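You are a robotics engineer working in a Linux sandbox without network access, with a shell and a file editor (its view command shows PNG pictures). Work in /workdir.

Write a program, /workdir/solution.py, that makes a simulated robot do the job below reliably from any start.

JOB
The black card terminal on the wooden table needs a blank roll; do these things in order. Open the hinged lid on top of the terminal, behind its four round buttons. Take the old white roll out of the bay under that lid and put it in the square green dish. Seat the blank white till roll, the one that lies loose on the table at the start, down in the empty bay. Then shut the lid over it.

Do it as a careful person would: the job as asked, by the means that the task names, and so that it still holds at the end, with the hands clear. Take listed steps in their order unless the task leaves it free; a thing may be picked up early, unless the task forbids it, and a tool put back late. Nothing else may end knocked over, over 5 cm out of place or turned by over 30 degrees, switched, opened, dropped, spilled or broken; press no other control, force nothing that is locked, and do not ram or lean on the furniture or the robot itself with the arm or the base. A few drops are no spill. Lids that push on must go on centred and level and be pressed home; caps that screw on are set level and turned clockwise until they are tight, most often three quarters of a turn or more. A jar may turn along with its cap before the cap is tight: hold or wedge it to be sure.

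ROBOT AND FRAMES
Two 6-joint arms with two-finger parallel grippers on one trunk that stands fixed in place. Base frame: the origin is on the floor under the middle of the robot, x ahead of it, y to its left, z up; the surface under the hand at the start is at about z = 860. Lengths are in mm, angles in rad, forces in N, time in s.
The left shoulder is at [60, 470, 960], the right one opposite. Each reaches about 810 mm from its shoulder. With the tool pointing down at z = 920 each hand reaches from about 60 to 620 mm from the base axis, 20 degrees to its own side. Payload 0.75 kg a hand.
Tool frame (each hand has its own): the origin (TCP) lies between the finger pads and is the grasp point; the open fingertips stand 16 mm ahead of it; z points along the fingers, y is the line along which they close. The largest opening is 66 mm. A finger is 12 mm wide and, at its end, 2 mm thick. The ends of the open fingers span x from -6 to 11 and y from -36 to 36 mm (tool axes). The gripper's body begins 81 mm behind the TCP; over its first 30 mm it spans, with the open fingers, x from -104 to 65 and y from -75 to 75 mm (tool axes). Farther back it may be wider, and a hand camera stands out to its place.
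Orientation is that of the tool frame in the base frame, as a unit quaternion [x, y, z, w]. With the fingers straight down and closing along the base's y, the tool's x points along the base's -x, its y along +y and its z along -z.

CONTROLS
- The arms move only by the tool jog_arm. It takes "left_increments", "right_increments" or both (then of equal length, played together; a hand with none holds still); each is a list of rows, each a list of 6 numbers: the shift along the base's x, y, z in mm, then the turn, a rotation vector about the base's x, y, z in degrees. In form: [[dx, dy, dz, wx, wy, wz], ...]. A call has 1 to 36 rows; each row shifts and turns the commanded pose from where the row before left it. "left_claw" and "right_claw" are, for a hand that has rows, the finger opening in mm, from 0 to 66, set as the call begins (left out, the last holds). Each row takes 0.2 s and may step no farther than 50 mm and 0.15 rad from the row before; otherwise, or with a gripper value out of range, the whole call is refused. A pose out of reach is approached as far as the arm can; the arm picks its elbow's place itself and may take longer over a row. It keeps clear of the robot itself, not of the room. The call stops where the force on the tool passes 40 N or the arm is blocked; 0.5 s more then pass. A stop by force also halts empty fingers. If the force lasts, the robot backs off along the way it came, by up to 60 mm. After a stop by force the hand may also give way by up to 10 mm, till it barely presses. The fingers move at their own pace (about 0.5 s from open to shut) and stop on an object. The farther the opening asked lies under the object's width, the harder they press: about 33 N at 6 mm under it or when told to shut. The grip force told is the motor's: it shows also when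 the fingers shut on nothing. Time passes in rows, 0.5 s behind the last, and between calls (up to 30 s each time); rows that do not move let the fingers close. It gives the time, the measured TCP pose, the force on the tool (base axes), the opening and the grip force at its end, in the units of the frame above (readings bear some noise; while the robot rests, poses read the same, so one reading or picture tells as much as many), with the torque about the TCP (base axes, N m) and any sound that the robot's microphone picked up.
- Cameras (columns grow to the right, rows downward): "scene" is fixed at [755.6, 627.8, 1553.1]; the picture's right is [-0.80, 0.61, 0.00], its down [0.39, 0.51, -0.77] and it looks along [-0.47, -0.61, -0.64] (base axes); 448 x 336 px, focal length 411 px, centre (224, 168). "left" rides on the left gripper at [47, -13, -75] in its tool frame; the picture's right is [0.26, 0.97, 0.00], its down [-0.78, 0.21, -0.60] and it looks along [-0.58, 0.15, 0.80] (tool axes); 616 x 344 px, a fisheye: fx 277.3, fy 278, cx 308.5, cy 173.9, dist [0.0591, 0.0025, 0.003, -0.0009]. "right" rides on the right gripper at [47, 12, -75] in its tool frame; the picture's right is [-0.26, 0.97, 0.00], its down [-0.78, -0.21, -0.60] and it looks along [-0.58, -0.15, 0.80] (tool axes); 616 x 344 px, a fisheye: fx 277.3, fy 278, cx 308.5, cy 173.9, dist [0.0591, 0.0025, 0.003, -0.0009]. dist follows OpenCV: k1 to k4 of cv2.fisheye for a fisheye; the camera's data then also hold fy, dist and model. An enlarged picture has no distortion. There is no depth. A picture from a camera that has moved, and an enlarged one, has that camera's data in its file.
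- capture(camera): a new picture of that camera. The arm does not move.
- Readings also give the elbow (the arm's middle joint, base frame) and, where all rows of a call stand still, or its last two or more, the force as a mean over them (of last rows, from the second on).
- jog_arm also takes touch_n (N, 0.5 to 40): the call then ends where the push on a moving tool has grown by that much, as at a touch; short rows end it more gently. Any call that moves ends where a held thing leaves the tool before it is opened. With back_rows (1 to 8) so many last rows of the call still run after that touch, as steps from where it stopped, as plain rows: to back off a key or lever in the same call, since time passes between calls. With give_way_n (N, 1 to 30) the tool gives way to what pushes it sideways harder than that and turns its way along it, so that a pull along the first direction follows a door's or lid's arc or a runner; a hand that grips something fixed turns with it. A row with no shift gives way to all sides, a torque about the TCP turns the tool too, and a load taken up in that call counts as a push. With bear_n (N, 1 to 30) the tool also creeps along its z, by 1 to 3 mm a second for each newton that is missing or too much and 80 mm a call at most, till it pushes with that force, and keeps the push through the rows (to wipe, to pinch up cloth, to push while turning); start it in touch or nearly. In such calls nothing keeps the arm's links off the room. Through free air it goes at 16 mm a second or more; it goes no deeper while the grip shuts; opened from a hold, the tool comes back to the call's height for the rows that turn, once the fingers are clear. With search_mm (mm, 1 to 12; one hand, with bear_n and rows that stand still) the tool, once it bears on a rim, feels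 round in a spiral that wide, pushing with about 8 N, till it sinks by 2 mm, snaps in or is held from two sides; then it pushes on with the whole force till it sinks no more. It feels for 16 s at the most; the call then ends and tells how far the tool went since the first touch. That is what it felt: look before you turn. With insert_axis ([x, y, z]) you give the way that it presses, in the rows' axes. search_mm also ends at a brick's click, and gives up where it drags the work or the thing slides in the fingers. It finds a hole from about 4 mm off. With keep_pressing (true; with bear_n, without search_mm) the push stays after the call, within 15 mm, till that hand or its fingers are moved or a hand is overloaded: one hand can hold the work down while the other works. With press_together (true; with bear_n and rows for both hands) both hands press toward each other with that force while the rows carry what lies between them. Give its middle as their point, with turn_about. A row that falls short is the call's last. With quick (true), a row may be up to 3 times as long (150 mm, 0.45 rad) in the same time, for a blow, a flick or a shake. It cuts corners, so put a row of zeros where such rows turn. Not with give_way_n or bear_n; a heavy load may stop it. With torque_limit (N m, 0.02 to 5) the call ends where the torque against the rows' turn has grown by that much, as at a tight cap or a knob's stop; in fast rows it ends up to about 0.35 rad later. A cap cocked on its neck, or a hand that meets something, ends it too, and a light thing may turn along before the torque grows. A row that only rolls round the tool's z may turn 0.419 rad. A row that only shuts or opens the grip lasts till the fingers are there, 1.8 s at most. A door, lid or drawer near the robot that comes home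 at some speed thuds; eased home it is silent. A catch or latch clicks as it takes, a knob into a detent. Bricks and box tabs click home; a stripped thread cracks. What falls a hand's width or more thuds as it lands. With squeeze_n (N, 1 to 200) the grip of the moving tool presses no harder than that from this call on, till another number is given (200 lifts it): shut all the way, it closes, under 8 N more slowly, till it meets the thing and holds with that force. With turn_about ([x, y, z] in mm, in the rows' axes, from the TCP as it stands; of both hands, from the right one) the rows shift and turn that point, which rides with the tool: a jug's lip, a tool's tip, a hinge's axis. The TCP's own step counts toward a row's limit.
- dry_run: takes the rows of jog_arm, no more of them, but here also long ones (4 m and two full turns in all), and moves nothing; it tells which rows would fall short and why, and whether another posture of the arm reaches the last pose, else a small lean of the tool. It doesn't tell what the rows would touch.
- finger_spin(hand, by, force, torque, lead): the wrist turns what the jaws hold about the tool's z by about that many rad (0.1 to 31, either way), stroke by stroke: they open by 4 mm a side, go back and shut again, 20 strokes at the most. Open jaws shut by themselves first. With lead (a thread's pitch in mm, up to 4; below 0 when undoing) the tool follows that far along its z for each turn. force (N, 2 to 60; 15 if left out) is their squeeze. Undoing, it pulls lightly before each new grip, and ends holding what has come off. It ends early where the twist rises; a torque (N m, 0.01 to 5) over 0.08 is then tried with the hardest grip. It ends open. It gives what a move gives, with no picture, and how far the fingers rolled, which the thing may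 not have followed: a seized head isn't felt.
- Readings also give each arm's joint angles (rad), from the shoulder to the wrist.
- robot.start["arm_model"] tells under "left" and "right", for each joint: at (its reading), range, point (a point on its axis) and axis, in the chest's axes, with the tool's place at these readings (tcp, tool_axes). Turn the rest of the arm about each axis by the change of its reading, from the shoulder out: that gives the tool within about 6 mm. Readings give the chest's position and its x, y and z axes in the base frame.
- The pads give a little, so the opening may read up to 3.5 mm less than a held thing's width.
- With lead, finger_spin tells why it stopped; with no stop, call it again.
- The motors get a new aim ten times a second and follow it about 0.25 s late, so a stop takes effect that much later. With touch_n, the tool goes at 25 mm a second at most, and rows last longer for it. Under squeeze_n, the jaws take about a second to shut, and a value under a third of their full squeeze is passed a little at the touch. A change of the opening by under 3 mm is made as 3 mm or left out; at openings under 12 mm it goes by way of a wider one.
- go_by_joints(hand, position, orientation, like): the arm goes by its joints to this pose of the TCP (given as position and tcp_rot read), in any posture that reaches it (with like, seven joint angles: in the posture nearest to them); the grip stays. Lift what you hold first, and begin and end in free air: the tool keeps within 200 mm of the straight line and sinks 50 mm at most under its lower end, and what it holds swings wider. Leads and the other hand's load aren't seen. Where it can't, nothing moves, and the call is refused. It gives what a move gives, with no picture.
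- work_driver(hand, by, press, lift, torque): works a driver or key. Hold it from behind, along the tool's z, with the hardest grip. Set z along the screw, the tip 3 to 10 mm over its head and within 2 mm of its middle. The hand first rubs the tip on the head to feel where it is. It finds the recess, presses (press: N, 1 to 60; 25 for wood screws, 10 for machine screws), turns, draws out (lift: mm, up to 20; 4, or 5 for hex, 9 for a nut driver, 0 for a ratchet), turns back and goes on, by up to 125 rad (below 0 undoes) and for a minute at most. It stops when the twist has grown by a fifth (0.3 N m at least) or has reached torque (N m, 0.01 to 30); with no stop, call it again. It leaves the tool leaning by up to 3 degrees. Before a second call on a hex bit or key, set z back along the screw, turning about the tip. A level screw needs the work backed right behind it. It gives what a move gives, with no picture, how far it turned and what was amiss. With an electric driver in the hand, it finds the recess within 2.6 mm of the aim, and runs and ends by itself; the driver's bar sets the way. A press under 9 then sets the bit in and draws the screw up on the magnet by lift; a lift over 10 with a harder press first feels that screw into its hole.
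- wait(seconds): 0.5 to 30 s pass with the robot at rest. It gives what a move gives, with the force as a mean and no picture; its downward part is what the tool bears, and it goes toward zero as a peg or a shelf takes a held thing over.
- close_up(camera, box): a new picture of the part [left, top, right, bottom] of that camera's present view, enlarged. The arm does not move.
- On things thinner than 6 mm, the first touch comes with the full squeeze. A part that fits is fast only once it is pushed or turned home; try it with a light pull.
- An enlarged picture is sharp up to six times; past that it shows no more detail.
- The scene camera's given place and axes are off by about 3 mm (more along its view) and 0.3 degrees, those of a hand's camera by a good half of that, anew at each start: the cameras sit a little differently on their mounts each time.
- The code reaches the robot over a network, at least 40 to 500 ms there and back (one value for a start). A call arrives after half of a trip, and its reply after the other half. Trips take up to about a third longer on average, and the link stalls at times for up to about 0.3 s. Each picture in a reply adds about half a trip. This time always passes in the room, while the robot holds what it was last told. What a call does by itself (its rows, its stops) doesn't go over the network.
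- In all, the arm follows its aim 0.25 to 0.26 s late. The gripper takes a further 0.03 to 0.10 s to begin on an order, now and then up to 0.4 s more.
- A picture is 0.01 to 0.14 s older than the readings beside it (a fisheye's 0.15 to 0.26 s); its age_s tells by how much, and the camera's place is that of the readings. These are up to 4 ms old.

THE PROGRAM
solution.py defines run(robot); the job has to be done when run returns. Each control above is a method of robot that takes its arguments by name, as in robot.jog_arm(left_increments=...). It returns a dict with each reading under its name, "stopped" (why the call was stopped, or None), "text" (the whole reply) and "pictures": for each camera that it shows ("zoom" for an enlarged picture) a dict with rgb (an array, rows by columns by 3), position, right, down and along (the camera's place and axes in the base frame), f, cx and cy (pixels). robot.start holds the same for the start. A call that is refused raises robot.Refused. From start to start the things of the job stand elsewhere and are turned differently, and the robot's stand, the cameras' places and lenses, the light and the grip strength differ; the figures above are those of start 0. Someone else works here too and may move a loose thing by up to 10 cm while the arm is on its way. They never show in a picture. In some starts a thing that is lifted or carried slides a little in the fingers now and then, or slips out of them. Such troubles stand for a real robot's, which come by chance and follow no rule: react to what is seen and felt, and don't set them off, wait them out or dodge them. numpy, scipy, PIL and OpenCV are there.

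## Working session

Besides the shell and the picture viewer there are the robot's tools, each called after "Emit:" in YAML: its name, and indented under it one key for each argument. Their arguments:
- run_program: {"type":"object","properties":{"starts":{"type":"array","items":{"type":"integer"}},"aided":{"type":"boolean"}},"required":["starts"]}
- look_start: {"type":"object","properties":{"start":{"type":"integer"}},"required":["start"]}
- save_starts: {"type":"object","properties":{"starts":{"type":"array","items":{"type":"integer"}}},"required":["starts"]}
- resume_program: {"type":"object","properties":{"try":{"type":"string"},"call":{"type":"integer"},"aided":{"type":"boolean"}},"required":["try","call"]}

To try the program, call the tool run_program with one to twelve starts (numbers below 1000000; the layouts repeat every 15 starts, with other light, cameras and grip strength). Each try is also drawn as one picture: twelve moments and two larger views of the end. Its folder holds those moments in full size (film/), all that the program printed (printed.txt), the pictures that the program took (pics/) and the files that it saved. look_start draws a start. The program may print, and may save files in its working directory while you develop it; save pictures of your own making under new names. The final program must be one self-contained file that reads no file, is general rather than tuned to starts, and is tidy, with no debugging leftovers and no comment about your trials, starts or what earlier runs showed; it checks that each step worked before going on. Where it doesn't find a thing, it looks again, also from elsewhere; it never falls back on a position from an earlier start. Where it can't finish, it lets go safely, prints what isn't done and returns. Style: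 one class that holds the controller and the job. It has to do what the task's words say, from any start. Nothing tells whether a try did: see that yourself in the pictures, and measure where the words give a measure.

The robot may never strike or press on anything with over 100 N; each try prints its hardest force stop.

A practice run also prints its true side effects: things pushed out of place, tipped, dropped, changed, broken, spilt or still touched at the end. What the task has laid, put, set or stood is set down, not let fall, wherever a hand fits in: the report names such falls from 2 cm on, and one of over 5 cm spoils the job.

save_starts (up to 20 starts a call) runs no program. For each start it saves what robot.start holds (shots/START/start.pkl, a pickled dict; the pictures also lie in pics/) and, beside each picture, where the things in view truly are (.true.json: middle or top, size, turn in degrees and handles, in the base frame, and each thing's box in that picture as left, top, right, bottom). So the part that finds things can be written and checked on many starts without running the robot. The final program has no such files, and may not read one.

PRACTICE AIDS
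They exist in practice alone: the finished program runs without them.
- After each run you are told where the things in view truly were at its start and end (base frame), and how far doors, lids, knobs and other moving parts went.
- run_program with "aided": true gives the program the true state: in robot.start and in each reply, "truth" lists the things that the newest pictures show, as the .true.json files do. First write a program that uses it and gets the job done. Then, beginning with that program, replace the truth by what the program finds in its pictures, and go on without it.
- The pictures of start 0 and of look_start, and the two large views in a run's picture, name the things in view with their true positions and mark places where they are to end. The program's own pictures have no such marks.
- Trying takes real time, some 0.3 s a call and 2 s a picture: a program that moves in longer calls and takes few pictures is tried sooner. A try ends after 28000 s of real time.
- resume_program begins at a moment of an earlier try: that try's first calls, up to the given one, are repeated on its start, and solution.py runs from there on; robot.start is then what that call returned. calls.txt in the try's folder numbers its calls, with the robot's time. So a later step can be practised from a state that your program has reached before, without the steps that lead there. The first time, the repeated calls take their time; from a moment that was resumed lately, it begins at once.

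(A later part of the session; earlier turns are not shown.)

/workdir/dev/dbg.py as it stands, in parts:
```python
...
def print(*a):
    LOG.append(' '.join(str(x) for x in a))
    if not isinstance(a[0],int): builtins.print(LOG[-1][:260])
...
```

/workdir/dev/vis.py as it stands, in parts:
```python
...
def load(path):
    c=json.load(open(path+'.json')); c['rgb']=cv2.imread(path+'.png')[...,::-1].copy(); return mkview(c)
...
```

```bash
cd /workdir; cat dev/p2.py; cat dev/dbg.py
```

```text
class RollChange:
    """The controller of both arms, and the job."""

    def __init__(self, robot):
        self.robot, self.reading = robot, robot.start
        self.arms = {hand: self.describe_arm(hand) for hand in SIDE}
        self.terminal, self.lid_angle, self.dish = None, 0.0, None

    # ------------------------------------------------------------ moving

    def describe_arm(self, hand):
        start = self.robot.start
        model, chest = start["arm_model"][hand], (np.array(start["chest position"]), np.array(start["chest axes"]).T)
        tool, camera = self.read_pose(hand), camera_pose(start["pictures"][hand])
        tool_axes = Rotation.from_matrix(chest[1] @ np.array(model["tool_axes"]).T).as_matrix()
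        return Record(at=np.array(model["at"])[JOINTS], limits=np.array(model["range"])[JOINTS].T,
                      points=from_frame(chest, model["point"])[JOINTS],
                      axes=unit(np.array(model["axis"])[JOINTS]) @ chest[1].T,
                      tool=(from_frame(chest, model["tcp"]), tool_axes),
                      mount=(into_frame(tool, camera[0]), tool[1].T @ camera[1]),
                      error=(np.zeros(3), np.eye(3)),      # true pose less read pose
                      aim=self.read_angles(hand), sag=np.zeros(6), play=np.zeros(6), held=None)

    def read_pose(self, hand):
        return np.array(self.reading[hand + "_position"]), Rotation.from_quat(self.reading[hand + "_tcp_rot"]).as_matrix()

    def read_angles(self, hand):
        return np.array(self.reading[hand + "_joint angles"])[JOINTS]

    def width(self, hand):
        return self.reading[hand + "_width"]

    def pose(self, hand):
        """Where the tool truly is, as far as its camera has told."""
        (position, axes), (shift, twist) = self.read_pose(hand), self.arms[hand].error
        return position + shift, twist @ axes

    def angles_for(self, hand, pose, near=None):
        """Joint angles for a true pose, and their miss; by default with the elbow up and the wrist unwound."""
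        arm = self.arms[hand]
        pose = pose[0] - arm.error[0], arm.error[1].T @ pose[1]
        if near is None:
            near = np.array([-self.heading_to(hand, pose[0]), .5, 1, 0, 1.3, 0])
            pointed = forward(arm, near)[0][1]
            pointed = turn(np.cross(pointed[:, 2], pose[1][:, 2])) @ pointed
            near = inverse(arm, (pose[0], axes_along(pose[1][:, 2], pointed[:, 0])), near)[0]
            roll = -turn_between(forward(arm, near)[0][1], pose[1]) @ pose[1][:, 2]
            near[5] = (near[5] + roll + np.pi) % (2 * np.pi) - np.pi
        return inverse(arm, pose, near)

    def heading_to(self, hand, point):
        x, y, _ = point - self.arms[hand].points[1]
        return np.arctan2(y, x)

    def reaches(self, hand, pose):
        angles, miss = self.angles_for(hand, pose)
        return miss < 1 and angles[2] > LEAST_ELBOW_BEND and abs(angles[5]) < 2.9

    def move(self, hand, poses, step=30, claw=None, rest=3, free=True, **options):
        """Moves through the poses, leading each joint by its sag and friction. Gives why it stopped, if it did.

        `free` says that the tool touches nothing at the end, so that the sag can be learnt there.
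        """
        arm, rows = self.arms[hand], []
        start, command = self.pose(hand), forward(arm, arm.aim)[0]
        angles = first_angles = self.angles_for(hand, start, self.read_angles(hand))[0]
        for begin, end in zip([start, *poses], poses):
            for pose in between(begin, end, step):
                before, angles = angles, self.angles_for(hand, pose, angles)[0]
                arm.play = np.clip(arm.play + (angles - before) / .0015, -1, 1)
                arm.aim = np.clip(angles + arm.sag + FRICTION * arm.play, arm.limits[0] + .01, arm.limits[1] - .01)
                for row in between(command, forward(arm, arm.aim)[0], 43):
                    rows.append([*(row[0] - command[0]).tolist(), *np.degrees(turn_between(command[1], row[1])).tolist()])
                    command = row
        rows += [[0.0] * 6] * rest
        if claw is not None:
            options[hand + "_claw"] = claw
        for first in range(0, len(rows), 36):
            self.reading = self.robot.jog_arm(**{hand + "_increments": rows[first:first + 36]}, **options)
            if self.reading["stopped"] or "out of reach" in self.reading["text"]:
                arm.aim, arm.play = self.read_angles(hand), np.zeros(6)
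                return self.reading["stopped"] or "out of reach"
        if free:
            reached = inverse(arm, self.read_pose(hand), self.read_angles(hand))[0]
            self.logmove(hand, first_angles, angles, reached)  #DEV
            arm.sag = np.clip(arm.aim - reached - FRICTION * arm.play, -.05, .05)
        return None

    def settle(self, hand, pose, within, tries=6):
        """Corrects the tool's place in free air till it is that near to the pose along each tool axis."""
        for _ in range(tries):
            if (np.abs(into_frame(pose, self.pose(hand)[0])) <= within).all():
                break
            self.move(hand, [pose])

    def set_fingers(self, hand, opening, **options):
        self.move(hand, [], claw=opening, rest=5, free=False, **options)

    def travel(self, hand, goal, claw=None):
        """Goes to the pose by the lowest way that clears the terminal, unwinding the wrist as it goes."""
        arm, start = self.arms[hand], self.pose(hand)
        body = hand_points(WIDE_OPEN)
        if arm.held is not None:
            body = np.vstack([body, from_frame(arm.held, ring(-ROLL_HEIGHT * UP, ROLL_RADIUS, GREY)[:, :3])])
        angles = np.linspace(self.read_angles(hand), self.angles_for(hand, goal)[0], 13)[1:-1]
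        turns = [start[1], *(arm.error[1] @ forward(arm, row)[0][1] for row in angles), goal[1]]
        places = np.linspace(start[0], goal[0], len(turns))
        solids = self.obstacles()
        for height in np.arange(TABLE, TABLE + 300, 10):
            way = [(np.array([x, y, max(z, height)]), axes) for (x, y, z), axes in zip(places, turns)]
            if clearance(np.vstack([from_frame(pose, body) for pose in way]), solids) > 10:
                break
        return self.move(hand, [*way, goal], claw=claw)

    def obstacles(self):
        """The terminal, and a layer over the table as high as the loose things on it."""
        clutter = block((-2000, -2000, 0), (2000, 2000, TABLE + 60))
        return [clutter] + (terminal_solids(self.terminal, self.lid_angle) if self.terminal else [])

    def park(self, hand):
        side = SIDE[hand]
        pose = np.array([290, 370 * side, 1130]), axes_along(-UP, [-1, .5 * side, 0])
        if np.linalg.norm(self.pose(hand)[0] - pose[0]) > 30:
            self.travel(hand, pose, WIDE_OPEN)

    # ------------------------------------------------------------ looking

    def make_view(self, picture, camera):
        """A picture with its camera; that of a hand is put where the hand is known to be."""
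        view = Record(image=cv2.GaussianBlur(picture["rgb"].astype(np.float32), (0, 0), .7), pose=camera_pose(picture),
                      focal=np.array([picture["f"], picture.get("fy", picture["f"])]), camera=camera,
                      centre=np.array([picture["cx"], picture["cy"]]) - .5, distortion=picture.get("dist"), mount=None)
        if camera in SIDE:
            arm = self.arms[camera]
            view.mount, view.own_parts = arm.mount, finger_solids(self.width(camera))
            if arm.held is not None:
                view.own_parts.append(block((-27, -27, -ROLL_HEIGHT - 2), (27, 27, 2), arm.held))
            view.read = tool_of(view)
            axes = arm.error[1] @ view.read[1]
            view.pose = view.read[0] + arm.error[0] + axes @ arm.mount[0], axes @ arm.mount[1]
        return view

    def look(self, camera):
        return self.make_view(self.robot.capture(camera=camera)["pictures"][camera], camera)

    def look_closely(self, view, point, radius):
        """An enlarged picture of what lies within the radius round a point of the view."""
        size = np.array(view.image.shape[1::-1])
        half = np.clip(view.focal[0] * radius / np.linalg.norm(point - view.pose[0]), size[1] / 12, size[1] / 2)
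        half = half * (np.ones(2) if view.camera in SIDE else size / size[1])
        middle = np.clip(project(view, point), half, size - half)
        reply = self.robot.close_up(camera=view.camera, box=[int(value) for value in (*(middle - half), *(middle + half))])
        return self.make_view(reply["pictures"]["zoom"], view.camera)

    def find_terminal(self):
        scene = self.look("scene")
        for guess in terminal_guesses(scene):
            deck = from_frame(guess, [-120, -40, DECK])
            view = self.look_closely(scene, from_frame(guess, [-50, -30, 100]), 190)
            fitted, count, share = register(view, placed(guess, terminal_edges()), terminal_solids(guess, self.lid_angle),
                                            np.array([8, 8, 3, .005, .005, .05]), pivot=deck)
            self.keep('terminal', view, fitted, guess)  #DEV
            if count > 80 and share > .5:
                origin = from_frame(view.pose, into_frame(fitted.pose, guess[0]))
                yaw = turn_between(np.eye(3), view.pose[1] @ fitted.pose[1].T @ guess[1])[2]
                self.terminal = np.array([*origin[:2], TABLE]), turn(yaw * UP)
                return True
        raise RuntimeError("no terminal")

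    def sight_terminal(self, hand):
        """Learns from the hand's camera where the hand truly is beside the terminal."""
        view = self.look(hand)
        fitted, count, share = register(view, placed(self.terminal, terminal_edges()),
                                        terminal_solids(self.terminal, self.lid_angle), np.repeat([8, .06], 3), .16)
        self.note('sight', hand, fitted, count, share)  #DEV
        self.keep('sight', view, fitted, self.terminal)  #DEV
        if count < 60 or share < .6:
            return None
        position, axes = tool_of(fitted)
        self.arms[hand].error = position - view.read[0], axes @ view.read[1].T
        return fitted

    def measure_roll(self, view, top, reach):
        """The pose of a standing roll's top face near that point, from an enlarged picture."""
        view = self.look_closely(view, top, reach + 30)
        for guess in roll_guesses(view, top, reach + 20, 2):
            spread = np.repeat([5, .04 if view.camera in SIDE else .005], 3)
            fitted, count, share = register(view, roll_edges(guess), [], spread, pivot=guess)
            if count > 40 and share > .6:
                return from_frame(view.pose, into_frame(fitted.pose, guess)), view.pose[1] @ fitted.pose[1].T
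        return None

    def sight_roll(self, hand, top, reach=25):
        """Where the roll's top is. That it stands level tells how the hand truly leans."""
        face = self.measure_roll(self.look(hand), top, reach)
        if face is None:
            return None
        arm, position = self.arms[hand], self.pose(hand)[0]
        level = turn(np.cross(face[1][:, 2], UP))
        arm.error = arm.error[0], level @ arm.error[1]
        self.say('roll', hand, position + level @ (face[0] - position) - top, np.degrees(np.cross(face[1][:, 2], UP)))  #DEV
        return position + level @ (face[0] - position)

    def sight_held_roll(self, hand):
        """Measures how the roll sits in the fingers."""
        arm = self.arms[hand]
        expected, arm.held = arm.held, None
        view = self.look(hand)
        tool = tool_of(view)
        face = self.measure_roll(view, from_frame(tool, expected[0]), 15)
        arm.held = expected if face is None else (into_frame(tool, face[0]), tool[1].T @ face[1])
        self.say('held', hand, face is not None, arm.held[0] - expected[0], np.degrees(np.cross(expected[1][:, 2], arm.held[1][:, 2])), self.width(hand))  #DEV

    def find_loose_roll(self):
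        scene = self.look("scene")
        for guess in roll_guesses(scene, np.array([500, -300, TABLE + ROLL_HEIGHT]), 250, 6):
            face = self.measure_roll(scene, guess, 25)
            if face is not None:
                return np.array([*guess])
        raise RuntimeError("no roll")

    def find_dish(self):
        self.dish, share = dish_guess(self.look("scene"), [500, 0], 600)

    # ------------------------------------------------------------ the lid

    def on_terminal(self, point, z, x_towards):
        return from_frame(self.terminal, point), self.terminal[1] @ axes_along(z, x_towards)

    def handle_pose(self, angle):
        """The left hand's pose when it holds the near post of the lid's handle, from the side."""
        lid, part = turn(angle * LEFT), angle / LID_OPEN
        post, axes = self.on_terminal(HINGE + lid @ HANDLE_POST, [.35 * part, -1, .5 * (part - 1)], lid @ UP)
        return post - axes @ [5, 0, 5], axes

    def swing_lid(self, end):
        start, outside = self.lid_angle, self.terminal[1] @ LEFT
        grip = self.handle_pose(start)
        self.travel("left", self.on_terminal([-30, 150, 190], [0, -1, -.5], UP), WIDE_OPEN)
        self.sight_terminal("left")
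        near = shifted(grip, 40 * outside + 10 * UP)
        self.travel("left", near, 44)
        self.move("left", [shifted(grip, 20 * outside + 5 * UP)], step=10)
        self.move("left", [grip], step=10)
        self.settle("left", grip, (2, 2, 3))
        self.note('at handle')  #DEV
        self.set_fingers("left", 0, squeeze_n=12)
        for part in np.split(np.linspace(start, end, 21)[1:], 4):
            self.move("left", [self.handle_pose(angle) for angle in part], step=9, free=False, rest=0)
            self.note('arc %d' % np.degrees(part[-1]))  #DEV
        self.set_fingers("left", 30, squeeze_n=200)
        self.lid_angle = end
        self.note('released')  #DEV
        self.move("left", [shifted(self.pose("left"), 60 * outside + 15 * UP)], step=15)
        self.park("left")
        self.find_terminal()

    # ------------------------------------------------------------ the rolls

    def in_bay(self, point):
        return (np.abs(into_frame(self.terminal, point)[:2]) < 45).all()

    def lifted(self, grip):
        """A pose above the grip from which the hand can travel; out of the bay it draws back from the lid."""
        back = unit(grip[1][:, 2] * [-1, -1, 0])
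        if self.in_bay(grip[0]):
            return [shifted(grip, 20 * UP), shifted(grip, 68 * UP + 16 * back), shifted(grip, 75 * UP + 90 * back)]
        return [shifted(grip, 50 * UP), shifted(grip, max(50, TABLE + 110 - grip[0][2]) * UP)]

    def best_grip(self, hand, top, lean, depth):
        """The heading from which the hand has the most room at a roll with that top, if it reaches it."""
        if self.in_bay(top):
            headings = [turn_between(np.eye(3), self.terminal[1])[2] - SIDE[hand] * np.radians(42)]
        else:
            natural, solids = self.heading_to(hand, top), terminal_solids(self.terminal, self.lid_angle)

            def merit(heading):
                room = clearance(from_frame(roll_grip(top, heading, lean, depth), hand_points(WIDE_OPEN)), solids)
                return min(room, 20) - 4 * abs(heading - natural)

            headings = sorted(natural + np.radians(np.arange(-90, 91, 15)), key=merit, reverse=True)
            headings = [heading for heading in headings if merit(heading) > -2]
        for heading in headings:
            grip = roll_grip(top, heading, lean, depth)
            if all(self.reaches(hand, pose) for pose in (grip, *self.lifted(grip))):
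                return heading
        return None

    def plan(self, top, goal):
        """A hand and a grip with which the roll can be taken from one place to the other."""
        tight = self.in_bay(top) or self.in_bay(goal)
        depth = 10 if tight else 16
        for hand in ["left"] if tight else sorted(SIDE, key=lambda hand: -SIDE[hand] * top[1]):
            for lean in np.radians(np.arange(24, 35, 1.5) if tight else np.arange(12, 45, 8)):
                headings = [self.best_grip(hand, place, lean, depth) for place in (top, goal)]
                if None not in headings:
                    self.say('plan', hand, np.degrees([lean, *headings]))  #DEV
                    return Record(hand=hand, lean=lean, depth=depth, pick=headings[0], put=headings[1])
        return None

    def look_from_beside(self, hand, grip):
        """Sights the terminal with the hand turned as for the grip, drawn back to where it sees the deck."""
        self.travel(hand, (from_frame(self.terminal, [-170, -5 if hand == "left" else -55, 165]), grip[1]), WIDE_OPEN)
        return self.sight_terminal(hand)

    def pick(self, plan, top):
        hand, arm = plan.hand, self.arms[plan.hand]
        grip = roll_grip(top, plan.pick, plan.lean, plan.depth)
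        back, tight = unit(grip[1][:, 2] * [-1, -1, 0]), self.in_bay(top)
        self.travel(hand, shifted(grip, 75 * UP + 45 * back), 62 if tight else WIDE_OPEN)
        for offset in (40 * UP + 5 * back, 18 * UP):
            top = self.sight_roll(hand, top, 60)
            if top is None:
                return None
            grip = roll_grip(top, plan.pick, plan.lean, plan.depth)
            self.move(hand, [shifted(grip, offset + (plan.depth - 10) * UP)], step=12)
        top = self.sight_roll(hand, top)
        grip = roll_grip(top, plan.pick, plan.lean, plan.depth)
        above = shifted(grip, (plan.depth + 4) * UP)
        self.move(hand, [above], step=5)
        self.say('above', into_frame(above, self.pose(hand)[0]))  #DEV
        self.settle(hand, above, (4, 2, 5))
        if tight:
            self.move(hand, [shifted(grip, 5 * UP)], step=5)
            self.say('half', self.pose(hand)[0] - grip[0])  #DEV
            self.set_fingers(hand, 56)
        self.move(hand, [grip], step=5)
        self.say('down', self.pose(hand)[0] - grip[0])  #DEV
        self.settle(hand, grip, (3, 3, 2), 2)
        self.say('down', self.pose(hand)[0] - grip[0], self.reading[hand + '_force'])  #DEV
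        self.set_fingers(hand, 0)
        tool = self.pose(hand)
        arm.held = into_frame(tool, top) * [1, 0, 1], tool[1].T
        self.sight_held_roll(hand)
        self.move(hand, self.lifted(grip), step=12)
        self.note('lifted', hand)  #DEV
        return top

    def put(self, plan, top):
        hand, arm = plan.hand, self.arms[plan.hand]
        grip = roll_grip(top, plan.put, plan.lean, plan.depth)
        if plan.error:
            arm.error = plan.error
        way = self.lifted(grip)[::-1]
        self.travel(hand, way[0])
        self.sight_held_roll(hand)
        axes = turn(np.cross(grip[1] @ arm.held[1][:, 2], UP)) @ grip[1]
        grip = top - axes @ arm.held[0], axes
        self.move(hand, [*self.lifted(grip)[-2::-1], shifted(grip, 20 * UP)], step=12)
        self.move(hand, [shifted(grip, 8 * UP)], step=5)
        self.move(hand, [shifted(grip, -3 * UP)], step=4, free=False)
        self.say('set', self.pose(hand)[0] - grip[0], self.reading[hand + '_force'])  #DEV
        self.note('set', hand)  #DEV
        self.set_fingers(hand, 56 if self.in_bay(top) else WIDE_OPEN)
        arm.held = None
        self.move(hand, self.lifted(grip)[:2], step=8)
        self.sight_roll(hand, top)
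        self.move(hand, self.lifted(grip)[-1:])

    def bring(self, top, goal):
        plan = self.plan(top, goal)
        if plan is None:
            shelf = from_frame(self.terminal, SHELF + ROLL_HEIGHT * UP)
            self.bring(top, shelf)
            return self.bring(shelf, goal)
        plan.error = None
        if self.in_bay(top):
            self.look_from_beside(plan.hand, roll_grip(top, plan.pick, plan.lean, plan.depth))
        elif np.linalg.norm(goal - from_frame(self.terminal, [-70, -50, 80])) < 120:
            self.look_from_beside(plan.hand, roll_grip(goal, plan.put, plan.lean, plan.depth))
            plan.error = self.arms[plan.hand].error
        self.pick(plan, top)
        self.put(plan, goal)
        self.park(plan.hand)

    def run(self):
        for hand in SIDE:
            self.park(hand)
        self.find_terminal()
        self.find_dish()
        self.swing_lid(LID_OPEN)
        seat = from_frame(self.terminal, (BAY_FLOOR + ROLL_HEIGHT) * UP)
        self.find_dish()
        self.bring(seat, self.dish + ROLL_HEIGHT * UP)
        new = self.find_loose_roll()
        self.bring(new, seat)
        self.swing_lid(np.radians(-3))


np.set_printoptions(precision=1, suppress=True, linewidth=200)
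import pickle, traceback, builtins
LOG=[]
def print(*a):
    LOG.append(' '.join(str(x) for x in a))
    if not isinstance(a[0],int): builtins.print(LOG[-1][:260])
class Spy:
    def __init__(s,r): s.r=r; s.start=r.start; s.Refused=r.Refused; s.T={}; s.rolls=[]; s.n=0; s.eat(r.start)
    def eat(s,rep):
        T=rep.get('truth',[]) or []
        for t in T: s.T[t['name']]=t
        if T: s.rolls=[(t['centre'],t.get('tilt')) for t in T if t['name']=='till roll']
    def __getattr__(s,k):
        f=getattr(s.r,k)
        def g(**a):
            rep=f(**a); s.n+=1; s.eat(rep)
            if rep.get('stopped') or 'out of reach' in rep['text']:
                print('  STOP',s.n,rep.get('stopped'),[l[45:] for l in rep['text'].split('\n') if 'reach' in l],rep.get('left_force'),rep.get('right_force'))
            for l in rep['text'].split('\n'):
                if 'sound' in l or 'heard' in l or 'thud' in l or 'click' in l: print('  SOUND',s.n,l)
            return rep
        return g
class Dev(RollChange):
    moves=[]; kept=[]
    def say(s,*a): print(s.robot.n,*a)
    def logmove(s,hand,q0,q1,reached):
        a=s.arms[hand]; s.moves.append((s.robot.n,hand,q0,q1,reached,a.aim.copy(),a.play.copy(),a.sag.copy()))
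    def keep(s,tag,view,fitted,pose):
        s.kept.append((s.robot.n,tag,Record(**{**vars(fitted),'image':fitted.image.astype(np.uint8)}),pose,s.robot.T.get('card terminal lid',{}).get('now')))
    def note(s,tag,hand='left',view=None,*a):
        p,R=s.pose(hand)
        if view is not None:
            tp,tR=tool_of(view)
            print(s.robot.n,tag,hand,'dp',tp-view.read[0],'dR',np.degrees(turn_between(view.read[1],tR)),np.round(a,2).tolist()); return
        lid=''
        if 'truth' in s.robot.start:
            s.robot.capture(camera='scene'); T=s.robot.T; lid=(T['card terminal lid']['now'],T['card terminal']['centre'][:2],T['card terminal']['yaw'],s.robot.rolls if tag in('set','lifted') else '')
        print(s.robot.n,tag,into_frame(s.terminal,p) if s.terminal else p,'F',s.reading[hand+'_force'],'w',s.width(hand),lid)
def run(robot):
    j=Dev(Spy(robot)); j.moves=[]; j.kept=[]; LOG.clear()
    try: j.run()
    except Exception: print(traceback.format_exc()[-250:])
    pickle.dump((j.moves,j.kept),open('log.pkl','wb'))
    open('log.txt','w').write('\n'.join(LOG)+'\n')
```

```bash
cd /workdir; cat dev/lidfit.py; cat dev/opt2.py; ls runs; ls runs/* | head -60; cat dev/mont.py
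```

```text
import pickle,sys,glob
sys.path.insert(0,'/workdir/dev')
from p1 import *
np.set_printoptions(precision=2, suppress=True, linewidth=200)
def lid_scores(view, terminal, angles, g=(-83,47,34,6,52.5,104)):
    x,y,h,r,hx,hz=g
    bar=[((x,t,h),LEFT) for t in np.linspace(-y+12,y-12,14)]
    posts=[((x,s*y,t),UP) for s in (1,-1) for t in np.linspace(7,h-11,5)]
    pts,dirs=map(np.array,zip(*bar,*posts))
    grey=np.log(view.image.astype(np.float32).mean(-1)+12)
    out=[]
    for a in angles:
        lid=from_frame(terminal,[hx,0,hz]),terminal[1]@turn(a*LEFT)
        P=from_frame(lid,pts); n=unit(np.cross(dirs@lid[1].T,P-view.pose[0]))
        seen=visible(view,P,[block((-104,-52,-11),(0,52,1.5),lid)])
        prof=sample(grey,project(view,P[:,None]+np.array([-r-1.5,-r+1.5,r-1.5,r+1.5])[:,None]*n[:,None]))[...,0]
        rise=np.stack([prof[:,0]-prof[:,1],prof[:,3]-prof[:,2]])
        s=(rise/(np.abs(rise)+.15))
        s=np.where(s>0,s,-.3*s)
        out.append(((s.mean(0)+s.min(0))/2*seen).sum()/len(P))
    return np.array(out)
def data(pat='runs/*/log.pkl'):
    for f in sorted(glob.glob(pat)):
        if int(f.split('/')[1][:3])<8: continue
        for n,tag,v,pose,truth in pickle.load(open(f,'rb'))[1]:
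            v.image=v.image.astype(np.float32)
            yield f.split('/')[1],n,tag,v,pose,truth
if __name__=='__main__':
    A=np.arange(-4,106,.5)
    for f,n,tag,v,pose,truth in data():
        if v.camera=='right' or (v.camera=='left' and abs(tool_of(v)[1][2,2])>.7): continue
        s=lid_scores(v,pose,np.radians(A)); k=s.argmax(); rest=s[np.abs(A-A[k])>6]
        print(f,n,tag,truth,'est',A[k],round(s[k],2),'next',round(rest.max(),2))
import numpy as np
from scipy.spatial.transform import Rotation as Rot
np.set_printoptions(precision=1, suppress=True, linewidth=200)
def frame(z,xhint):
    z=np.array(z,float);z/=np.linalg.norm(z);x=np.array(xhint,float);x-=z*(x@z);x/=np.linalg.norm(x);return np.c_[x,np.cross(z,x),z]
def line(pts,step=2.5):
    pts=np.array(pts,float);out=[]
    for a,b in zip(pts,pts[1:]):
        n=int(np.ceil(np.linalg.norm(b-a)/step)); out+=[a+(b-a)*t for t in np.linspace(0,1,n+1)]
    return np.array(out)
def gripper(w):
    G={}
    f=[]
    for s in (1,-1):
        for k in (0,.5,1):
            f.append(line([(0.5+10*k,s*(w/2+2),16),(-21.5+43*k,s*(w/2+26),-36),(-30+56*k,s*(w/2+28.5),-56),(-25+40*k,s*(w/2+28.5),-81)]))
    G['finger']=np.vstack(f)
    G['rail']=np.vstack([line([(-25,-75,z),(15,-75,z),(15,75,z),(-25,75,z),(-25,-75,z)],4) for z in (-81,-97,-113)])
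    G['cam']=np.vstack([line([(44,y,-72),(62,y,-82),(52,y,-98),(36,y,-88),(44,y,-72)],4) for y in (-22,-13,-4)])
    G['d405']=np.vstack([line([(-106,y,-92),(-68,y,-113),(-84,y,-142),(-125,y,-120),(-106,y,-92)],4) for y in (-21,-10,0,10,21)])
    return G
def sd(P,lo,hi):
    q=np.maximum(np.array(lo)-P,P-np.array(hi)); return np.linalg.norm(np.maximum(q,0),axis=1)+np.minimum(q.max(1),0)
def clear(p,R,G,lid=98):
    out={}
    for k,g in G.items():
        P=p+g@R.T
        L=Rot.from_euler('y',-lid,degrees=True).apply(P-[52.5,0,964])
        out[k+'-lid']=sd(L,(-104,-52,-11),(0,52,1.5)).min()
        out[k+'-bar']=sd(L,(-89,-53,0),(-77,53,40)).min()
        out[k+'-block']=sd(P,(-54,-163,860),(56,-53,970)).min()
        if k=='finger':
            Q=P[P[:,2]<965]
            d=np.minimum(45-np.abs(Q[:,0]),46-np.abs(Q[:,1])); h=np.maximum(Q[:,2]-952.5,0)
            out['rim']=np.where(h>0,np.hypot(np.maximum(d,0),h),d).min()
    return out
def best(sh,hg,w=56,cam=1,reach=598,lid=98,off=(0,0)):
    out=[];G=gripper(w)
    for yaw in range(-90,11,5):
      u=np.array([np.cos(np.radians(yaw)),np.sin(np.radians(yaw)),0])
      for tilt in range(0,45,2):
        t=np.radians(tilt);z=u*np.sin(t)+[0,0,-np.cos(t)];R=frame(z,cam*u)
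        low=np.array([0.5,0,16]) if (cam>0)==(tilt>=0) else np.array([10.5,0,16])
        c=np.array([5.5,0,13]);p=-R@c+[off[0],off[1],0]; p[2]=938-hg-(R@low)[2]
        if np.linalg.norm(p-200*z-sh)>reach: continue
        C=clear(p,R,G,lid);k=min(C,key=C.get)
        out.append((round(float(C[k]),1),yaw,tilt,k))
    return sorted(out)[::-1][:3]
if __name__=='__main__':
  for lid in (98,):
    for name,b,sy in [('2',(497.5,125),470),('0',(497.5,75),470),('1',(497.5,25),470),('8',(547.5,75),470),('10',(547.5,25),470),('4',(497.5,-25),470)]:
        sh=np.array([60-b[0],sy-b[1],960])
        for cam in (1,-1):
            print(lid,name,'cam far ' if cam>0 else 'cam near',[ (hg,best(sh,hg,cam=cam,lid=lid)[0]) for hg in (6,9,12)])
002_start0
003_start0
004_start0
005_start0
006_start0
007_start0
008_start0
009_start1
009_start10
009_start2
009_start4
runs/002_start0:
calls.txt
film
film.png
log.pkl
pics
printed.txt
solution.py

runs/003_start0:
calls.txt
film
film.png
log.pkl
pics
printed.txt
solution.py

runs/004_start0:
calls.txt
film
film.png
log.pkl
pics
printed.txt
solution.py

runs/005_start0:
calls.txt
film
film.png
log.pkl
pics
printed.txt
solution.py

runs/006_start0:
calls.txt
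film
film.png
log.pkl
pics
printed.txt
solution.py

runs/007_start0:
calls.txt
film
film.png
pics
printed.txt
solution.py

runs/008_start0:
calls.txt
film
film.png
log.pkl
pics
printed.txt
import sys
from PIL import Image, ImageDraw
def mont(files,out,cols=2,scale=1.0):
    ims=[Image.open(f).convert('RGB') for f in files]
    ims=[i.resize((int(i.width*scale),int(i.height*scale)),Image.BICUBIC) for i in ims]
    W=max(i.width for i in ims);H=max(i.height for i in ims)
    rows=(len(ims)+cols-1)//cols
    m=Image.new('RGB',(W*cols,H*rows))
    for k,(i,f) in enumerate(zip(ims,files)):
        m.paste(i,((k%cols)*W,(k//cols)*H))
        ImageDraw.Draw(m).text(((k%cols)*W+3,(k//cols)*H+3),'/'.join(f.split('/')[-3::2]),fill=(0,255,255))
    m.save(out)
if __name__=='__main__':
    mont(sys.argv[4:],sys.argv[1],int(sys.argv[2]),float(sys.argv[3]))
```

View /workdir/start0/pics/000_scene.png

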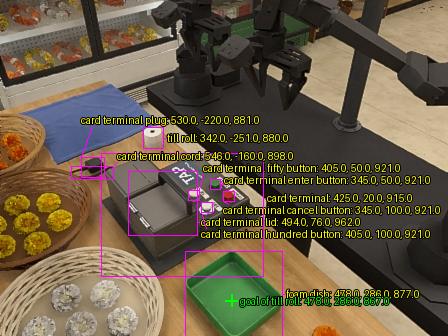

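View /workdir/runs/008_start0/film.png

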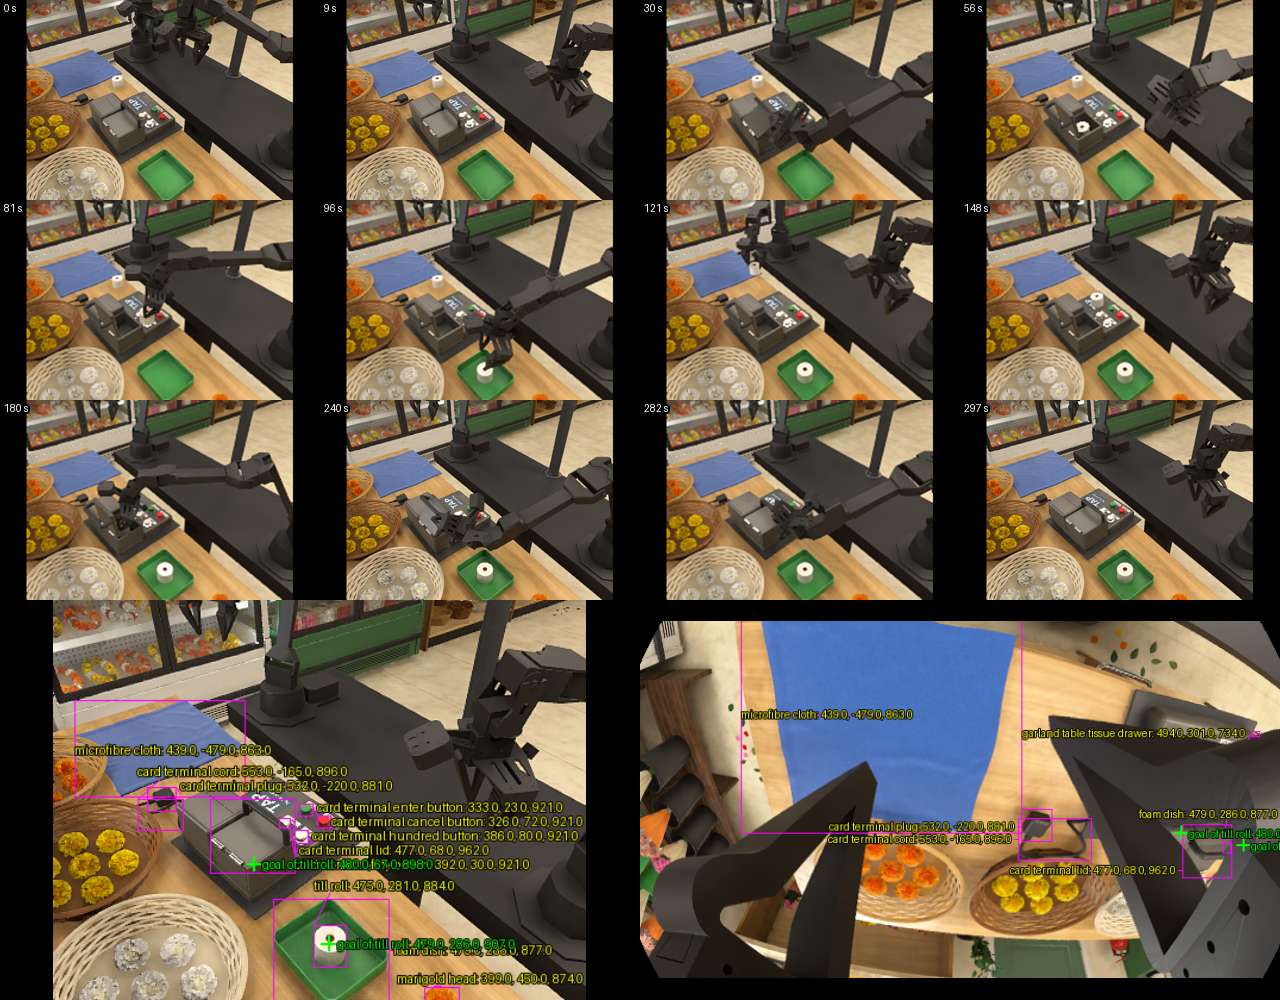

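```bash
cd /workdir; cat runs/009_start2/log.txt | cut -c1-220; echo; cat runs/009_start4/log.txt | cut -c1-220; tail -30 runs/009_start4/printed.txt | cut -c1-300; ls runs/009_start4/pics; python3 - <<'E'
import json,glob
f=sorted(glob.glob('shots/0/pics/*scene*true.json'))[0]
for t in json.load(open(f)): print(t)
E
```

```text
7 sight left dp [ 5.7 -3.3 -6.4] dR [2.3 0.2 0.4] [183.0, 0.96]
11 at handle [-30.9  52.1 122.3] F [-14.2, 6.5, 0.6] w 44.1 (-0.0, [425.0, 70.0], -90.0, '')
14 arc 24 [-15.5  52.3 153.7] F [-3.4, -0.2, -9.0] w 9.4 (24.1, [425.0, 70.0], -90.0, '')
16 arc 49 [ 11.5  52.5 177.6] F [-16.5, 4.6, 1.2] w 9.4 (48.5, [425.0, 70.0], -90.0, '')
18 arc 74 [ 44.1  50.8 187.4] F [-18.0, 5.9, 2.2] w 8.2 (72.8, [425.0, 70.0], -90.0, '')
20 arc 99 [ 79.9  52.8 185.9] F [-17.8, 10.3, 5.3] w 8.6 (97.0, [426.0, 69.0], -90.0, '')
22 released [ 82.4  52.  181.8] F [-3.0, 3.8, 2.4] w 29.6 (97.0, [426.0, 69.0], -90.0, '')
28 plan left [ 24.  -42.1 -18.2]
30 sight left dp [12.1 -4.1  0.1] dR [-0.2 -1.6 -0.1] [161.0, 0.98]
33 roll left [-0.9 -0.4  0.3] [ 0.6  0.3 -0. ]
36 roll left [ 0.9  0.8 -0. ] [-0.  -0.1  0. ]
39 roll left [ 0.2 -0.5  0. ] [ 0.   0.1 -0. ]
40 above [-7.5  0.4 -3.4]
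43 half [-1.1  0.9  3.8]
45 down [-1.3 -0.3 -0.2]
45 down [-1.3 -0.3 -0.2] [0.7, -0.9, 5.8]
48 held left True [-0.5 -1.5  0.1] [ 0.6 -0.2 -0.3] 47.7
50 lifted [-64.1  61.2 163.1] F [15.3, -11.6, 4.2] w 47.7 (97.0, [426.0, 69.0], -90.0, [([433.0, 185.0, 996.0], 0), ([331.0, -123.0, 880.0], 0)])
53 held left True [-0.   0.   0.3] [ 0. -0. -0.] 47.7
56 set [-0.3 -0.2 -1.2] [-2.2, 1.4, 6.6]
57 set [-72.9 224.1  50.3] F [-2.2, 1.4, 6.6] w 47.7 (97.0, [426.0, 69.0], -90.0, [([425.0, 349.0, 884.0], 0), ([331.0, -123.0, 880.0], 0)])
61 roll left [-0.9 -0.4 -1.5] [ 0.2  0.4 -0. ]
File "solution.py", line 819, in run
    try: j.run()
         ~~~~~^^
  File "solution.py", line 774, in run
    new = self.find_loose_roll()
  File "solution.py", line 609, in find_loose_roll
    raise RuntimeError("no roll")
RuntimeError: no roll


7 sight left dp [ 1.4 -7.7 -2.7] dR [ 1.8 -0.1 -1.5] [181.0, 0.91]
11 at handle [-30.7  52.1 120.8] F [-13.9, 11.2, 1.3] w 44.0 (-0.0, [425.0, -80.0], -90.0, '')
14 arc 24 [-16.1  53.  152.1] F [-0.3, -0.8, -8.8] w 9.2 (22.3, [425.0, -79.0], -90.0, '')
16 arc 49 [ 12.2  53.7 177.6] F [-14.6, 9.8, 0.0] w 8.7 (48.7, [424.0, -79.0], -90.0, '')
18 arc 74 [ 40.8  50.6 186.9] F [-24.7, 20.3, 2.1] w 8.0 (70.0, [427.0, -83.0], -88.0, '')
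20 arc 99 [ 79.5  52.2 185.7] F [-15.3, 12.4, 5.3] w 8.1 (95.6, [434.0, -93.0], -85.0, '')
22 released [ 83.5  53.3 183.7] F [-9.6, 5.7, 2.8] w 30.1 (96.5, [434.0, -93.0], -85.0, '')
28 plan left [ 30.  -36.9 -36.9]
30 sight left dp [ 8.  -7.7  4.5] dR [ 1.1 -1.   0.4] [164.0, 0.98]
33 roll left [ 1.7 -0.3  2. ] [ 0.5  0.4 -0. ]
36 roll left [ 0.3 -0.2  0.3] [-0.  0.  0.]
39 roll left [ 0.3  0.2 -0.2] [ 0.  0. -0.]
40 above [ 1.4 -0.3  2.5]
41 half [-0.3 -0.6  4. ]
43 down [ 0.4 -0.7  1.6]
43 down [ 0.4 -0.7  1.6] [23.0, -28.2, 5.1]
46 held left True [ 0.4  1.  -0.9] [-0.2  0.2  0.1] 47.5
  STOP 47 stopped in row 5 (left hand): the held thing left the tool; the commanded pose is now the measured one [] [2.0, -2.2, 2.1] [1.3, 0.8, 3.0]
48 lifted [ -5.1   5.  128.7] F [2.0, -2.2, 2.1] w 0.0 (96.5, [434.0, -93.0], -85.0, [([500.0, -30.0, 918.0], 0), ([316.0, -349.0, 880.0], 0)])
  STOP 49 None ['the arm can: row 3 (row 3: joint 3 at its end (1 is at the shoulder); short by 20.0 mm and 0.017 rad)'] [-3.2, 4.0, -4.1] [1.6, 1.8, 3.0]
51 held left False [0. 0. 0.] [0. 0. 0.] 0.0
54 set [-1.1  0.4 -4.5] [-0.8, 1.3, 5.2]
55 set [-67.2 246.7  48. ] F [-0.8, 1.3, 5.2] w 0.0 (96.5, [434.0, -93.0], -85.0, [([500.0, -30.0, 918.0], 0), ([316.0, -349.0, 880.0], 0)])
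63 plan right [12.  23.5 45.6]
65 sight right dp [ 3.9 -3.7  1.3] dR [ 1.2 -0.8  2. ] [195.0, 1.0]
68 roll right [-1.3  2.1  0.4] [-0.5 -0.6  0. ]
71 roll right [ 0.1 -0.2  0.5] [ 0. -0.  0.]
74 roll right [-0.1 -0.  -0.3] [-0.1  0.   0. ]
75 above [ 0.6  1.4 -0.1]
76 down [-0.1 -0.8  2.1]
77 down [ 0.1  0.7 -0.6] [-4.9, -4.0, 2.0]
80 held right True [ 0.3  1.3 -0.4] [ 0.1  0.2 -0. ] 47.9
82 lifted [-205.4 -295.7  113.9] F [1.8, 1.5, -10.2] w 47.9 (96.5, [434.0, -93.0], -85.0, [([500.0, -30.0, 918.0], 0), ([318.0, -348.0, 953.0], 0)])
85 held right True [ 1.6 -0.1  0.1] [ 0.2 -1.6 -0. ] 47.5
88 set [0.8 0.3 0.7] [3.0, 4.8, 13.9]
89 set [-128.   -88.1   91.4] F [3.0, 4.8, 13.9] w 47.5 (96.5, [434.0, -93.0], -85.0, [([500.0, -30.0, 918.0], 0), ([376.0, -136.0, 930.0], 0)])
93 roll right [1.2 0.2 0.4] [ 0.  -0.2  0. ]
95 plan left [ 34.5 -62.4 -36.9]
97 sight left dp [ 7.9 -8.3  5. ] dR [ 1.1 -0.8  0.2] [133.0, 0.77]
100 roll left [ 3.2 -1.5  3.3] [ 0.4 -0.   0. ]
103 roll left [-0.1 -0.1 -0.3] [-0.1  0.   0. ]
106 roll left [ 0.7  0.1 -0.3] [ 0.1  0.  -0. ]
107 above [3.  2.9 2.6]
110 down [-0.5  1.7 -4.5]
112 down [-0.6 -0.7  4.4] [-3.3, 8.4, -8.6]
115 held left True [-3.1  0.9 -3.4] [-0.  -0.1  0. ] 48.9
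117 lifted [-133.3  -90.4  151.3] F [-15.6, 28.7, -8.5] w 48.9 (96.5, [434.0, -93.0], -85.0, [([500.0, -30.0, 918.0], 0), ([376.0, -134.0, 976.0], 0)])
120 held left True [-0.   0.   0.3] [-0.  -0.2  0. ] 48.9
123 set [ 0.8 -1.7 40.9] [-12.4, 11.2, 23.7]
124 set [ -1.8  -0.8 131.1] F [-12.4, 11.2, 23.7] w 48.9 (96.5, [434.0, -93.0], -85.0, [([507.0, -36.0, 918.0], 0), ([499.0, -34.0, 958.0], 0)])
132 sight left dp [ 0.9 -7.6 -2.5] dR [ 1.6 -0.2 -1.3] [185.0, 0.96]
142 at handle [ 74.7  49.4 174.1] F [5.7, 9.2, 3.2] w 44.2 (82.9, [433.0, -97.0], -86.0, '')
145 arc 73 [ 31.8  45.7 189.6] F [15.0, -2.3, 1.0] w 16.9 (49.9, [433.0, -97.0], -86.0, '')
147 arc 48 [ -0.3  49.8 188.7] F [24.4, -9.4, 3.6] w 10.9 (30.7, [423.0, -95.0], -83.0, '')
  STOP 148 stopped in row 8 (left hand): the held thing left the tool; the commanded pose is now the measured one [] [-1.3, 1.1, -0.6] [0.8, 0.6, 0.0]
149 arc 22 [-11.4  51.7 186.1] F [-1.3, 1.1, -0.6] w 0.0 (30.8, [420.0, -94.0], -82.0, '')
  STOP 150 stopped in row 11 (left hand): the force on the tool passed its limit at 40 N (the readings are from after the stop); the commanded pose is now the measured one [] [-2.8, 1.8, 1.2] [0.4, 0.7, -0.4]
151 arc -3 [-15.7  53.9 187.7] F [-2.8, 1.8, 1.2] w 0.0 (30.8, [418.0, -94.0], -81.0, '')
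153 released [-15.5  53.8 187.6] F [2.2, -1.2, 0.8] w 30.0 (30.9, [419.0, -94.0], -81.0, '')
  STOP 47 stopped in row 5 (left hand): the held thing left the tool; the commanded pose is now the measured one [] [2.0, -2.2, 2.1] [1.3, 0.8, 3.0]
  STOP 49 None ['the arm can: row 3 (row 3: joint 3 at its end (1 is at the shoulder); short by 20.0 mm and 0.017 rad)'] [-3.2, 4.0, -4.1] [1.6, 1.8, 3.0]
  STOP 148 stopped in row 8 (left hand): the held thing left the tool; the commanded pose is now the measured one [] [-1.3, 1.1, -0.6] [0.8, 0.6, 0.0]
  STOP 150 stopped in row 11 (left hand): the force on the tool passed its limit at 40 N (the readings are from after the stop); the commanded pose is now the measured one [] [-2.8, 1.8, 1.2] [0.4, 0.7, -0.4]
000_left.json
000_left.png
000_right.json
000_right.png
000_scene.json
000_scene.png
004_scene.json
004_scene.png
005_zoom.json
005_zoom.png
006_scene.json
006_scene.png
009_left.json
009_left.png
014_scene.json
014_scene.png
018_scene.json
018_scene.png
020_scene.json
020_scene.png
022_scene.json
022_scene.png
024_scene.json
024_scene.png
026_scene.json
026_scene.png
031_scene.json
031_scene.png
032_zoom.json
032_zoom.png
033_scene.json
033_scene.png
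036_left.json
036_left.png
038_left.json
038_left.png
039_zoom.json
039_zoom.png
042_left.json
042_left.png
043_zoom.json
043_zoom.png
045_left.json
045_left.png
046_zoom.json
046_zoom.png
054_left.json
054_left.png
055_zoom.json
055_zoom.png
057_scene.json
057_scene.png
059_left.json
059_left.png
060_zoom.json
060_zoom.png
065_scene.json
065_scene.png
068_left.json
068_left.png
069_zoom.json
069_zoom.png
073_scene.json
073_scene.png
074_zoom.json
074_zoom.png
077_right.json
077_right.png
079_right.json
079_right.png
080_zoom.json
080_zoom.png
083_right.json
083_right.png
084_zoom.json
084_zoom.png
086_right.json
086_right.png
087_zoom.json
087_zoom.png
093_right.json
093_right.png
094_zoom.json
094_zoom.png
096_scene.json
096_scene.png
098_right.json
098_right.png
099_zoom.json
099_zoom.png
104_scene.json
104_scene.png
107_right.json
107_right.png
108_zoom.json
108_zoom.png
113_left.json
113_left.png
116_left.json
116_left.png
117_zoom.json
117_zoom.png
119_left.json
119_left.png
120_zoom.json
120_zoom.png
122_left.json
122_left.png
123_zoom.json
123_zoom.png
132_left.json
132_left.png
133_zoom.json
133_zoom.png
135_scene.json
135_scene.png
137_left.json
137_left.png
138_zoom.json
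138_zoom.png
143_scene.json
143_scene.png
146_left.json
146_left.png
147_zoom.json
147_zoom.png
152_left.json
152_left.png
163_scene.json
163_scene.png
166_scene.json
166_scene.png
168_scene.json
168_scene.png
170_scene.json
170_scene.png
172_scene.json
172_scene.png
174_scene.json
174_scene.png
178_scene.json
178_scene.png
179_zoom.json
179_zoom.png
time_s
things
```

```bash
cd /workdir; python3 - <<'E'
import json,glob
for s in (0,4,10):
  f=sorted(glob.glob(f'shots/{s}/pics/*scene*true.json'))[0]
  for t in json.load(open(f))['things']: print({k:v for k,v in t.items() if k!='box'})
  print()
E
python3 dev/mont.py m.png 2 1.0 runs/009_start4/pics/009_left.png runs/009_start4/pics/036_left.png runs/009_start4/pics/038_left.png runs/009_start4/pics/045_left.png runs/009_start4/pics/152_left.png runs/009_start4/pics/032_zoom.png
```

```text
{'name': 'card terminal lid', 'centre': [494.0, 76.0, 962.0], 'handles': [[467.0, 76.0, 998.0]], 'moves': 'turns', 'axis': [0.0, 1.0, 0.0], 'pivot': [550.0, 20.0, 964.0], 'now': -0.0, 'shut_open': [0.0, 100.0]}
{'name': 'foam dish', 'centre': [478.0, 286.0, 877.0], 'size': [150.0, 125.0, 35.0], 'yaw': 92.0, 'tilt': 0, 'foot_top_z': [860.0, 895.0]}
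{'name': 'till roll', 'centre': [342.0, -251.0, 880.0], 'size': [50.0, 50.0, 40.0], 'yaw': 180.0, 'tilt': 0, 'foot_top_z': [860.0, 900.0]}
{'name': 'card terminal cancel button', 'centre': [345.0, 100.0, 921.0], 'handles': [[345.0, 100.0, 925.0]], 'moves': 'slides', 'axis': [0.0, 0.0, -1.0], 'now': -0.0, 'shut_open': [0.0, 6.0]}
{'name': 'card terminal enter button', 'centre': [345.0, 50.0, 921.0], 'handles': [[345.0, 50.0, 925.0]], 'moves': 'slides', 'axis': [0.0, 0.0, -1.0], 'now': -0.0, 'shut_open': [0.0, 6.0]}
{'name': 'card terminal hundred button', 'centre': [405.0, 100.0, 921.0], 'handles': [[405.0, 100.0, 925.0]], 'moves': 'slides', 'axis': [0.0, 0.0, -1.0], 'now': -0.0, 'shut_open': [0.0, 6.0]}
{'name': 'card terminal fifty button', 'centre': [405.0, 50.0, 921.0], 'handles': [[405.0, 50.0, 925.0]], 'moves': 'slides', 'axis': [0.0, 0.0, -1.0], 'now': -0.0, 'shut_open': [0.0, 6.0]}
{'name': 'card terminal', 'centre': [425.0, 20.0, 915.0], 'size': [270.0, 280.0, 110.0], 'yaw': -90.0, 'tilt': 0, 'foot_top_z': [860.0, 970.0]}
{'name': 'card terminal cord', 'centre': [546.0, -160.0, 898.0], 'corners': [[505.0, -98.0, 880.0], [567.0, -221.0, 894.0], [598.0, -212.0, 901.0], [505.0, -98.0, 880.0]], 'top_z': 930.0}
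{'name': 'card terminal plug', 'centre': [530.0, -220.0, 881.0], 'size': [36.0, 40.0, 43.0], 'yaw': 90.0, 'tilt': 0, 'foot_top_z': [860.0, 903.0]}

{'name': 'card terminal lid', 'centre': [494.0, -23.0, 962.0], 'handles': [[467.0, -23.0, 998.0]], 'moves': 'turns', 'axis': [0.0, 1.0, 0.0], 'pivot': [550.0, -80.0, 964.0], 'now': -0.0, 'shut_open': [0.0, 100.0]}
{'name': 'foam dish', 'centre': [416.0, 208.0, 877.0], 'size': [150.0, 125.0, 35.0], 'yaw': 138.0, 'tilt': 0, 'foot_top_z': [860.0, 895.0]}
{'name': 'till roll', 'centre': [316.0, -349.0, 880.0], 'size': [50.0, 50.0, 40.0], 'yaw': 152.0, 'tilt': 0, 'foot_top_z': [860.0, 900.0]}
{'name': 'card terminal enter button', 'centre': [345.0, -50.0, 921.0], 'handles': [[345.0, -50.0, 925.0]], 'moves': 'slides', 'axis': [0.0, 0.0, -1.0], 'now': -0.0, 'shut_open': [0.0, 6.0]}
{'name': 'card terminal cancel button', 'centre': [345.0, 0.0, 921.0], 'handles': [[345.0, 0.0, 925.0]], 'moves': 'slides', 'axis': [0.0, 0.0, -1.0], 'now': -0.0, 'shut_open': [0.0, 6.0]}
{'name': 'card terminal fifty button', 'centre': [405.0, -50.0, 921.0], 'handles': [[405.0, -50.0, 925.0]], 'moves': 'slides', 'axis': [0.0, 0.0, -1.0], 'now': -0.0, 'shut_open': [0.0, 6.0]}
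{'name': 'card terminal hundred button', 'centre': [405.0, 0.0, 921.0], 'handles': [[405.0, 0.0, 925.0]], 'moves': 'slides', 'axis': [0.0, 0.0, -1.0], 'now': -0.0, 'shut_open': [0.0, 6.0]}
{'name': 'card terminal', 'centre': [425.0, -80.0, 915.0], 'size': [270.0, 280.0, 110.0], 'yaw': -90.0, 'tilt': 0, 'foot_top_z': [860.0, 970.0]}
{'name': 'marigold head', 'centre': [399.0, 350.0, 874.0], 'size': [52.0, 52.0, 28.0], 'yaw': 90.0, 'tilt': 0, 'foot_top_z': [860.0, 888.0]}
{'name': 'card terminal cord', 'centre': [546.0, -260.0, 898.0], 'corners': [[505.0, -198.0, 880.0], [567.0, -321.0, 894.0], [598.0, -312.0, 901.0], [505.0, -198.0, 880.0]], 'top_z': 930.0}
{'name': 'card terminal plug', 'centre': [530.0, -320.0, 881.0], 'size': [36.0, 40.0, 43.0], 'yaw': 90.0, 'tilt': 0, 'foot_top_z': [860.0, 903.0]}
{'name': 'marigold head', 'centre': [379.0, 440.0, 874.0], 'size': [52.0, 52.0, 28.0], 'yaw': 140.0, 'tilt': 0, 'foot_top_z': [860.0, 888.0]}

{'name': 'card terminal lid', 'centre': [544.0, 26.0, 962.0], 'handles': [[517.0, 26.0, 998.0]], 'moves': 'turns', 'axis': [0.0, 1.0, 0.0], 'pivot': [600.0, -30.0, 964.0], 'now': -0.0, 'shut_open': [0.0, 100.0]}
{'name': 'foam dish', 'centre': [517.0, 253.0, 877.0], 'size': [150.0, 125.0, 35.0], 'yaw': 153.0, 'tilt': 0, 'foot_top_z': [860.0, 895.0]}
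{'name': 'till roll', 'centre': [424.0, -320.0, 880.0], 'size': [50.0, 50.0, 40.0], 'yaw': 69.0, 'tilt': 0, 'foot_top_z': [860.0, 900.0]}
{'name': 'card terminal enter button', 'centre': [395.0, 0.0, 921.0], 'handles': [[395.0, 0.0, 925.0]], 'moves': 'slides', 'axis': [0.0, 0.0, -1.0], 'now': -0.0, 'shut_open': [0.0, 6.0]}
{'name': 'card terminal cancel button', 'centre': [395.0, 50.0, 921.0], 'handles': [[395.0, 50.0, 925.0]], 'moves': 'slides', 'axis': [0.0, 0.0, -1.0], 'now': -0.0, 'shut_open': [0.0, 6.0]}
{'name': 'card terminal fifty button', 'centre': [455.0, 0.0, 921.0], 'handles': [[455.0, 0.0, 925.0]], 'moves': 'slides', 'axis': [0.0, 0.0, -1.0], 'now': -0.0, 'shut_open': [0.0, 6.0]}
{'name': 'card terminal hundred button', 'centre': [455.0, 50.0, 921.0], 'handles': [[455.0, 50.0, 925.0]], 'moves': 'slides', 'axis': [0.0, 0.0, -1.0], 'now': -0.0, 'shut_open': [0.0, 6.0]}
{'name': 'card terminal', 'centre': [475.0, -30.0, 915.0], 'size': [270.0, 280.0, 110.0], 'yaw': -90.0, 'tilt': 0, 'foot_top_z': [860.0, 970.0]}
{'name': 'card terminal cord', 'centre': [596.0, -210.0, 898.0], 'corners': [[555.0, -148.0, 880.0], [617.0, -271.0, 894.0], [648.0, -262.0, 901.0], [555.0, -148.0, 880.0]], 'top_z': 930.0}
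{'name': 'marigold head', 'centre': [449.0, 400.0, 874.0], 'size': [52.0, 52.0, 28.0], 'yaw': 90.0, 'tilt': 0, 'foot_top_z': [860.0, 888.0]}
{'name': 'card terminal plug', 'centre': [580.0, -270.0, 881.0], 'size': [36.0, 40.0, 43.0], 'yaw': 90.0, 'tilt': 0, 'foot_top_z': [860.0, 903.0]}
```

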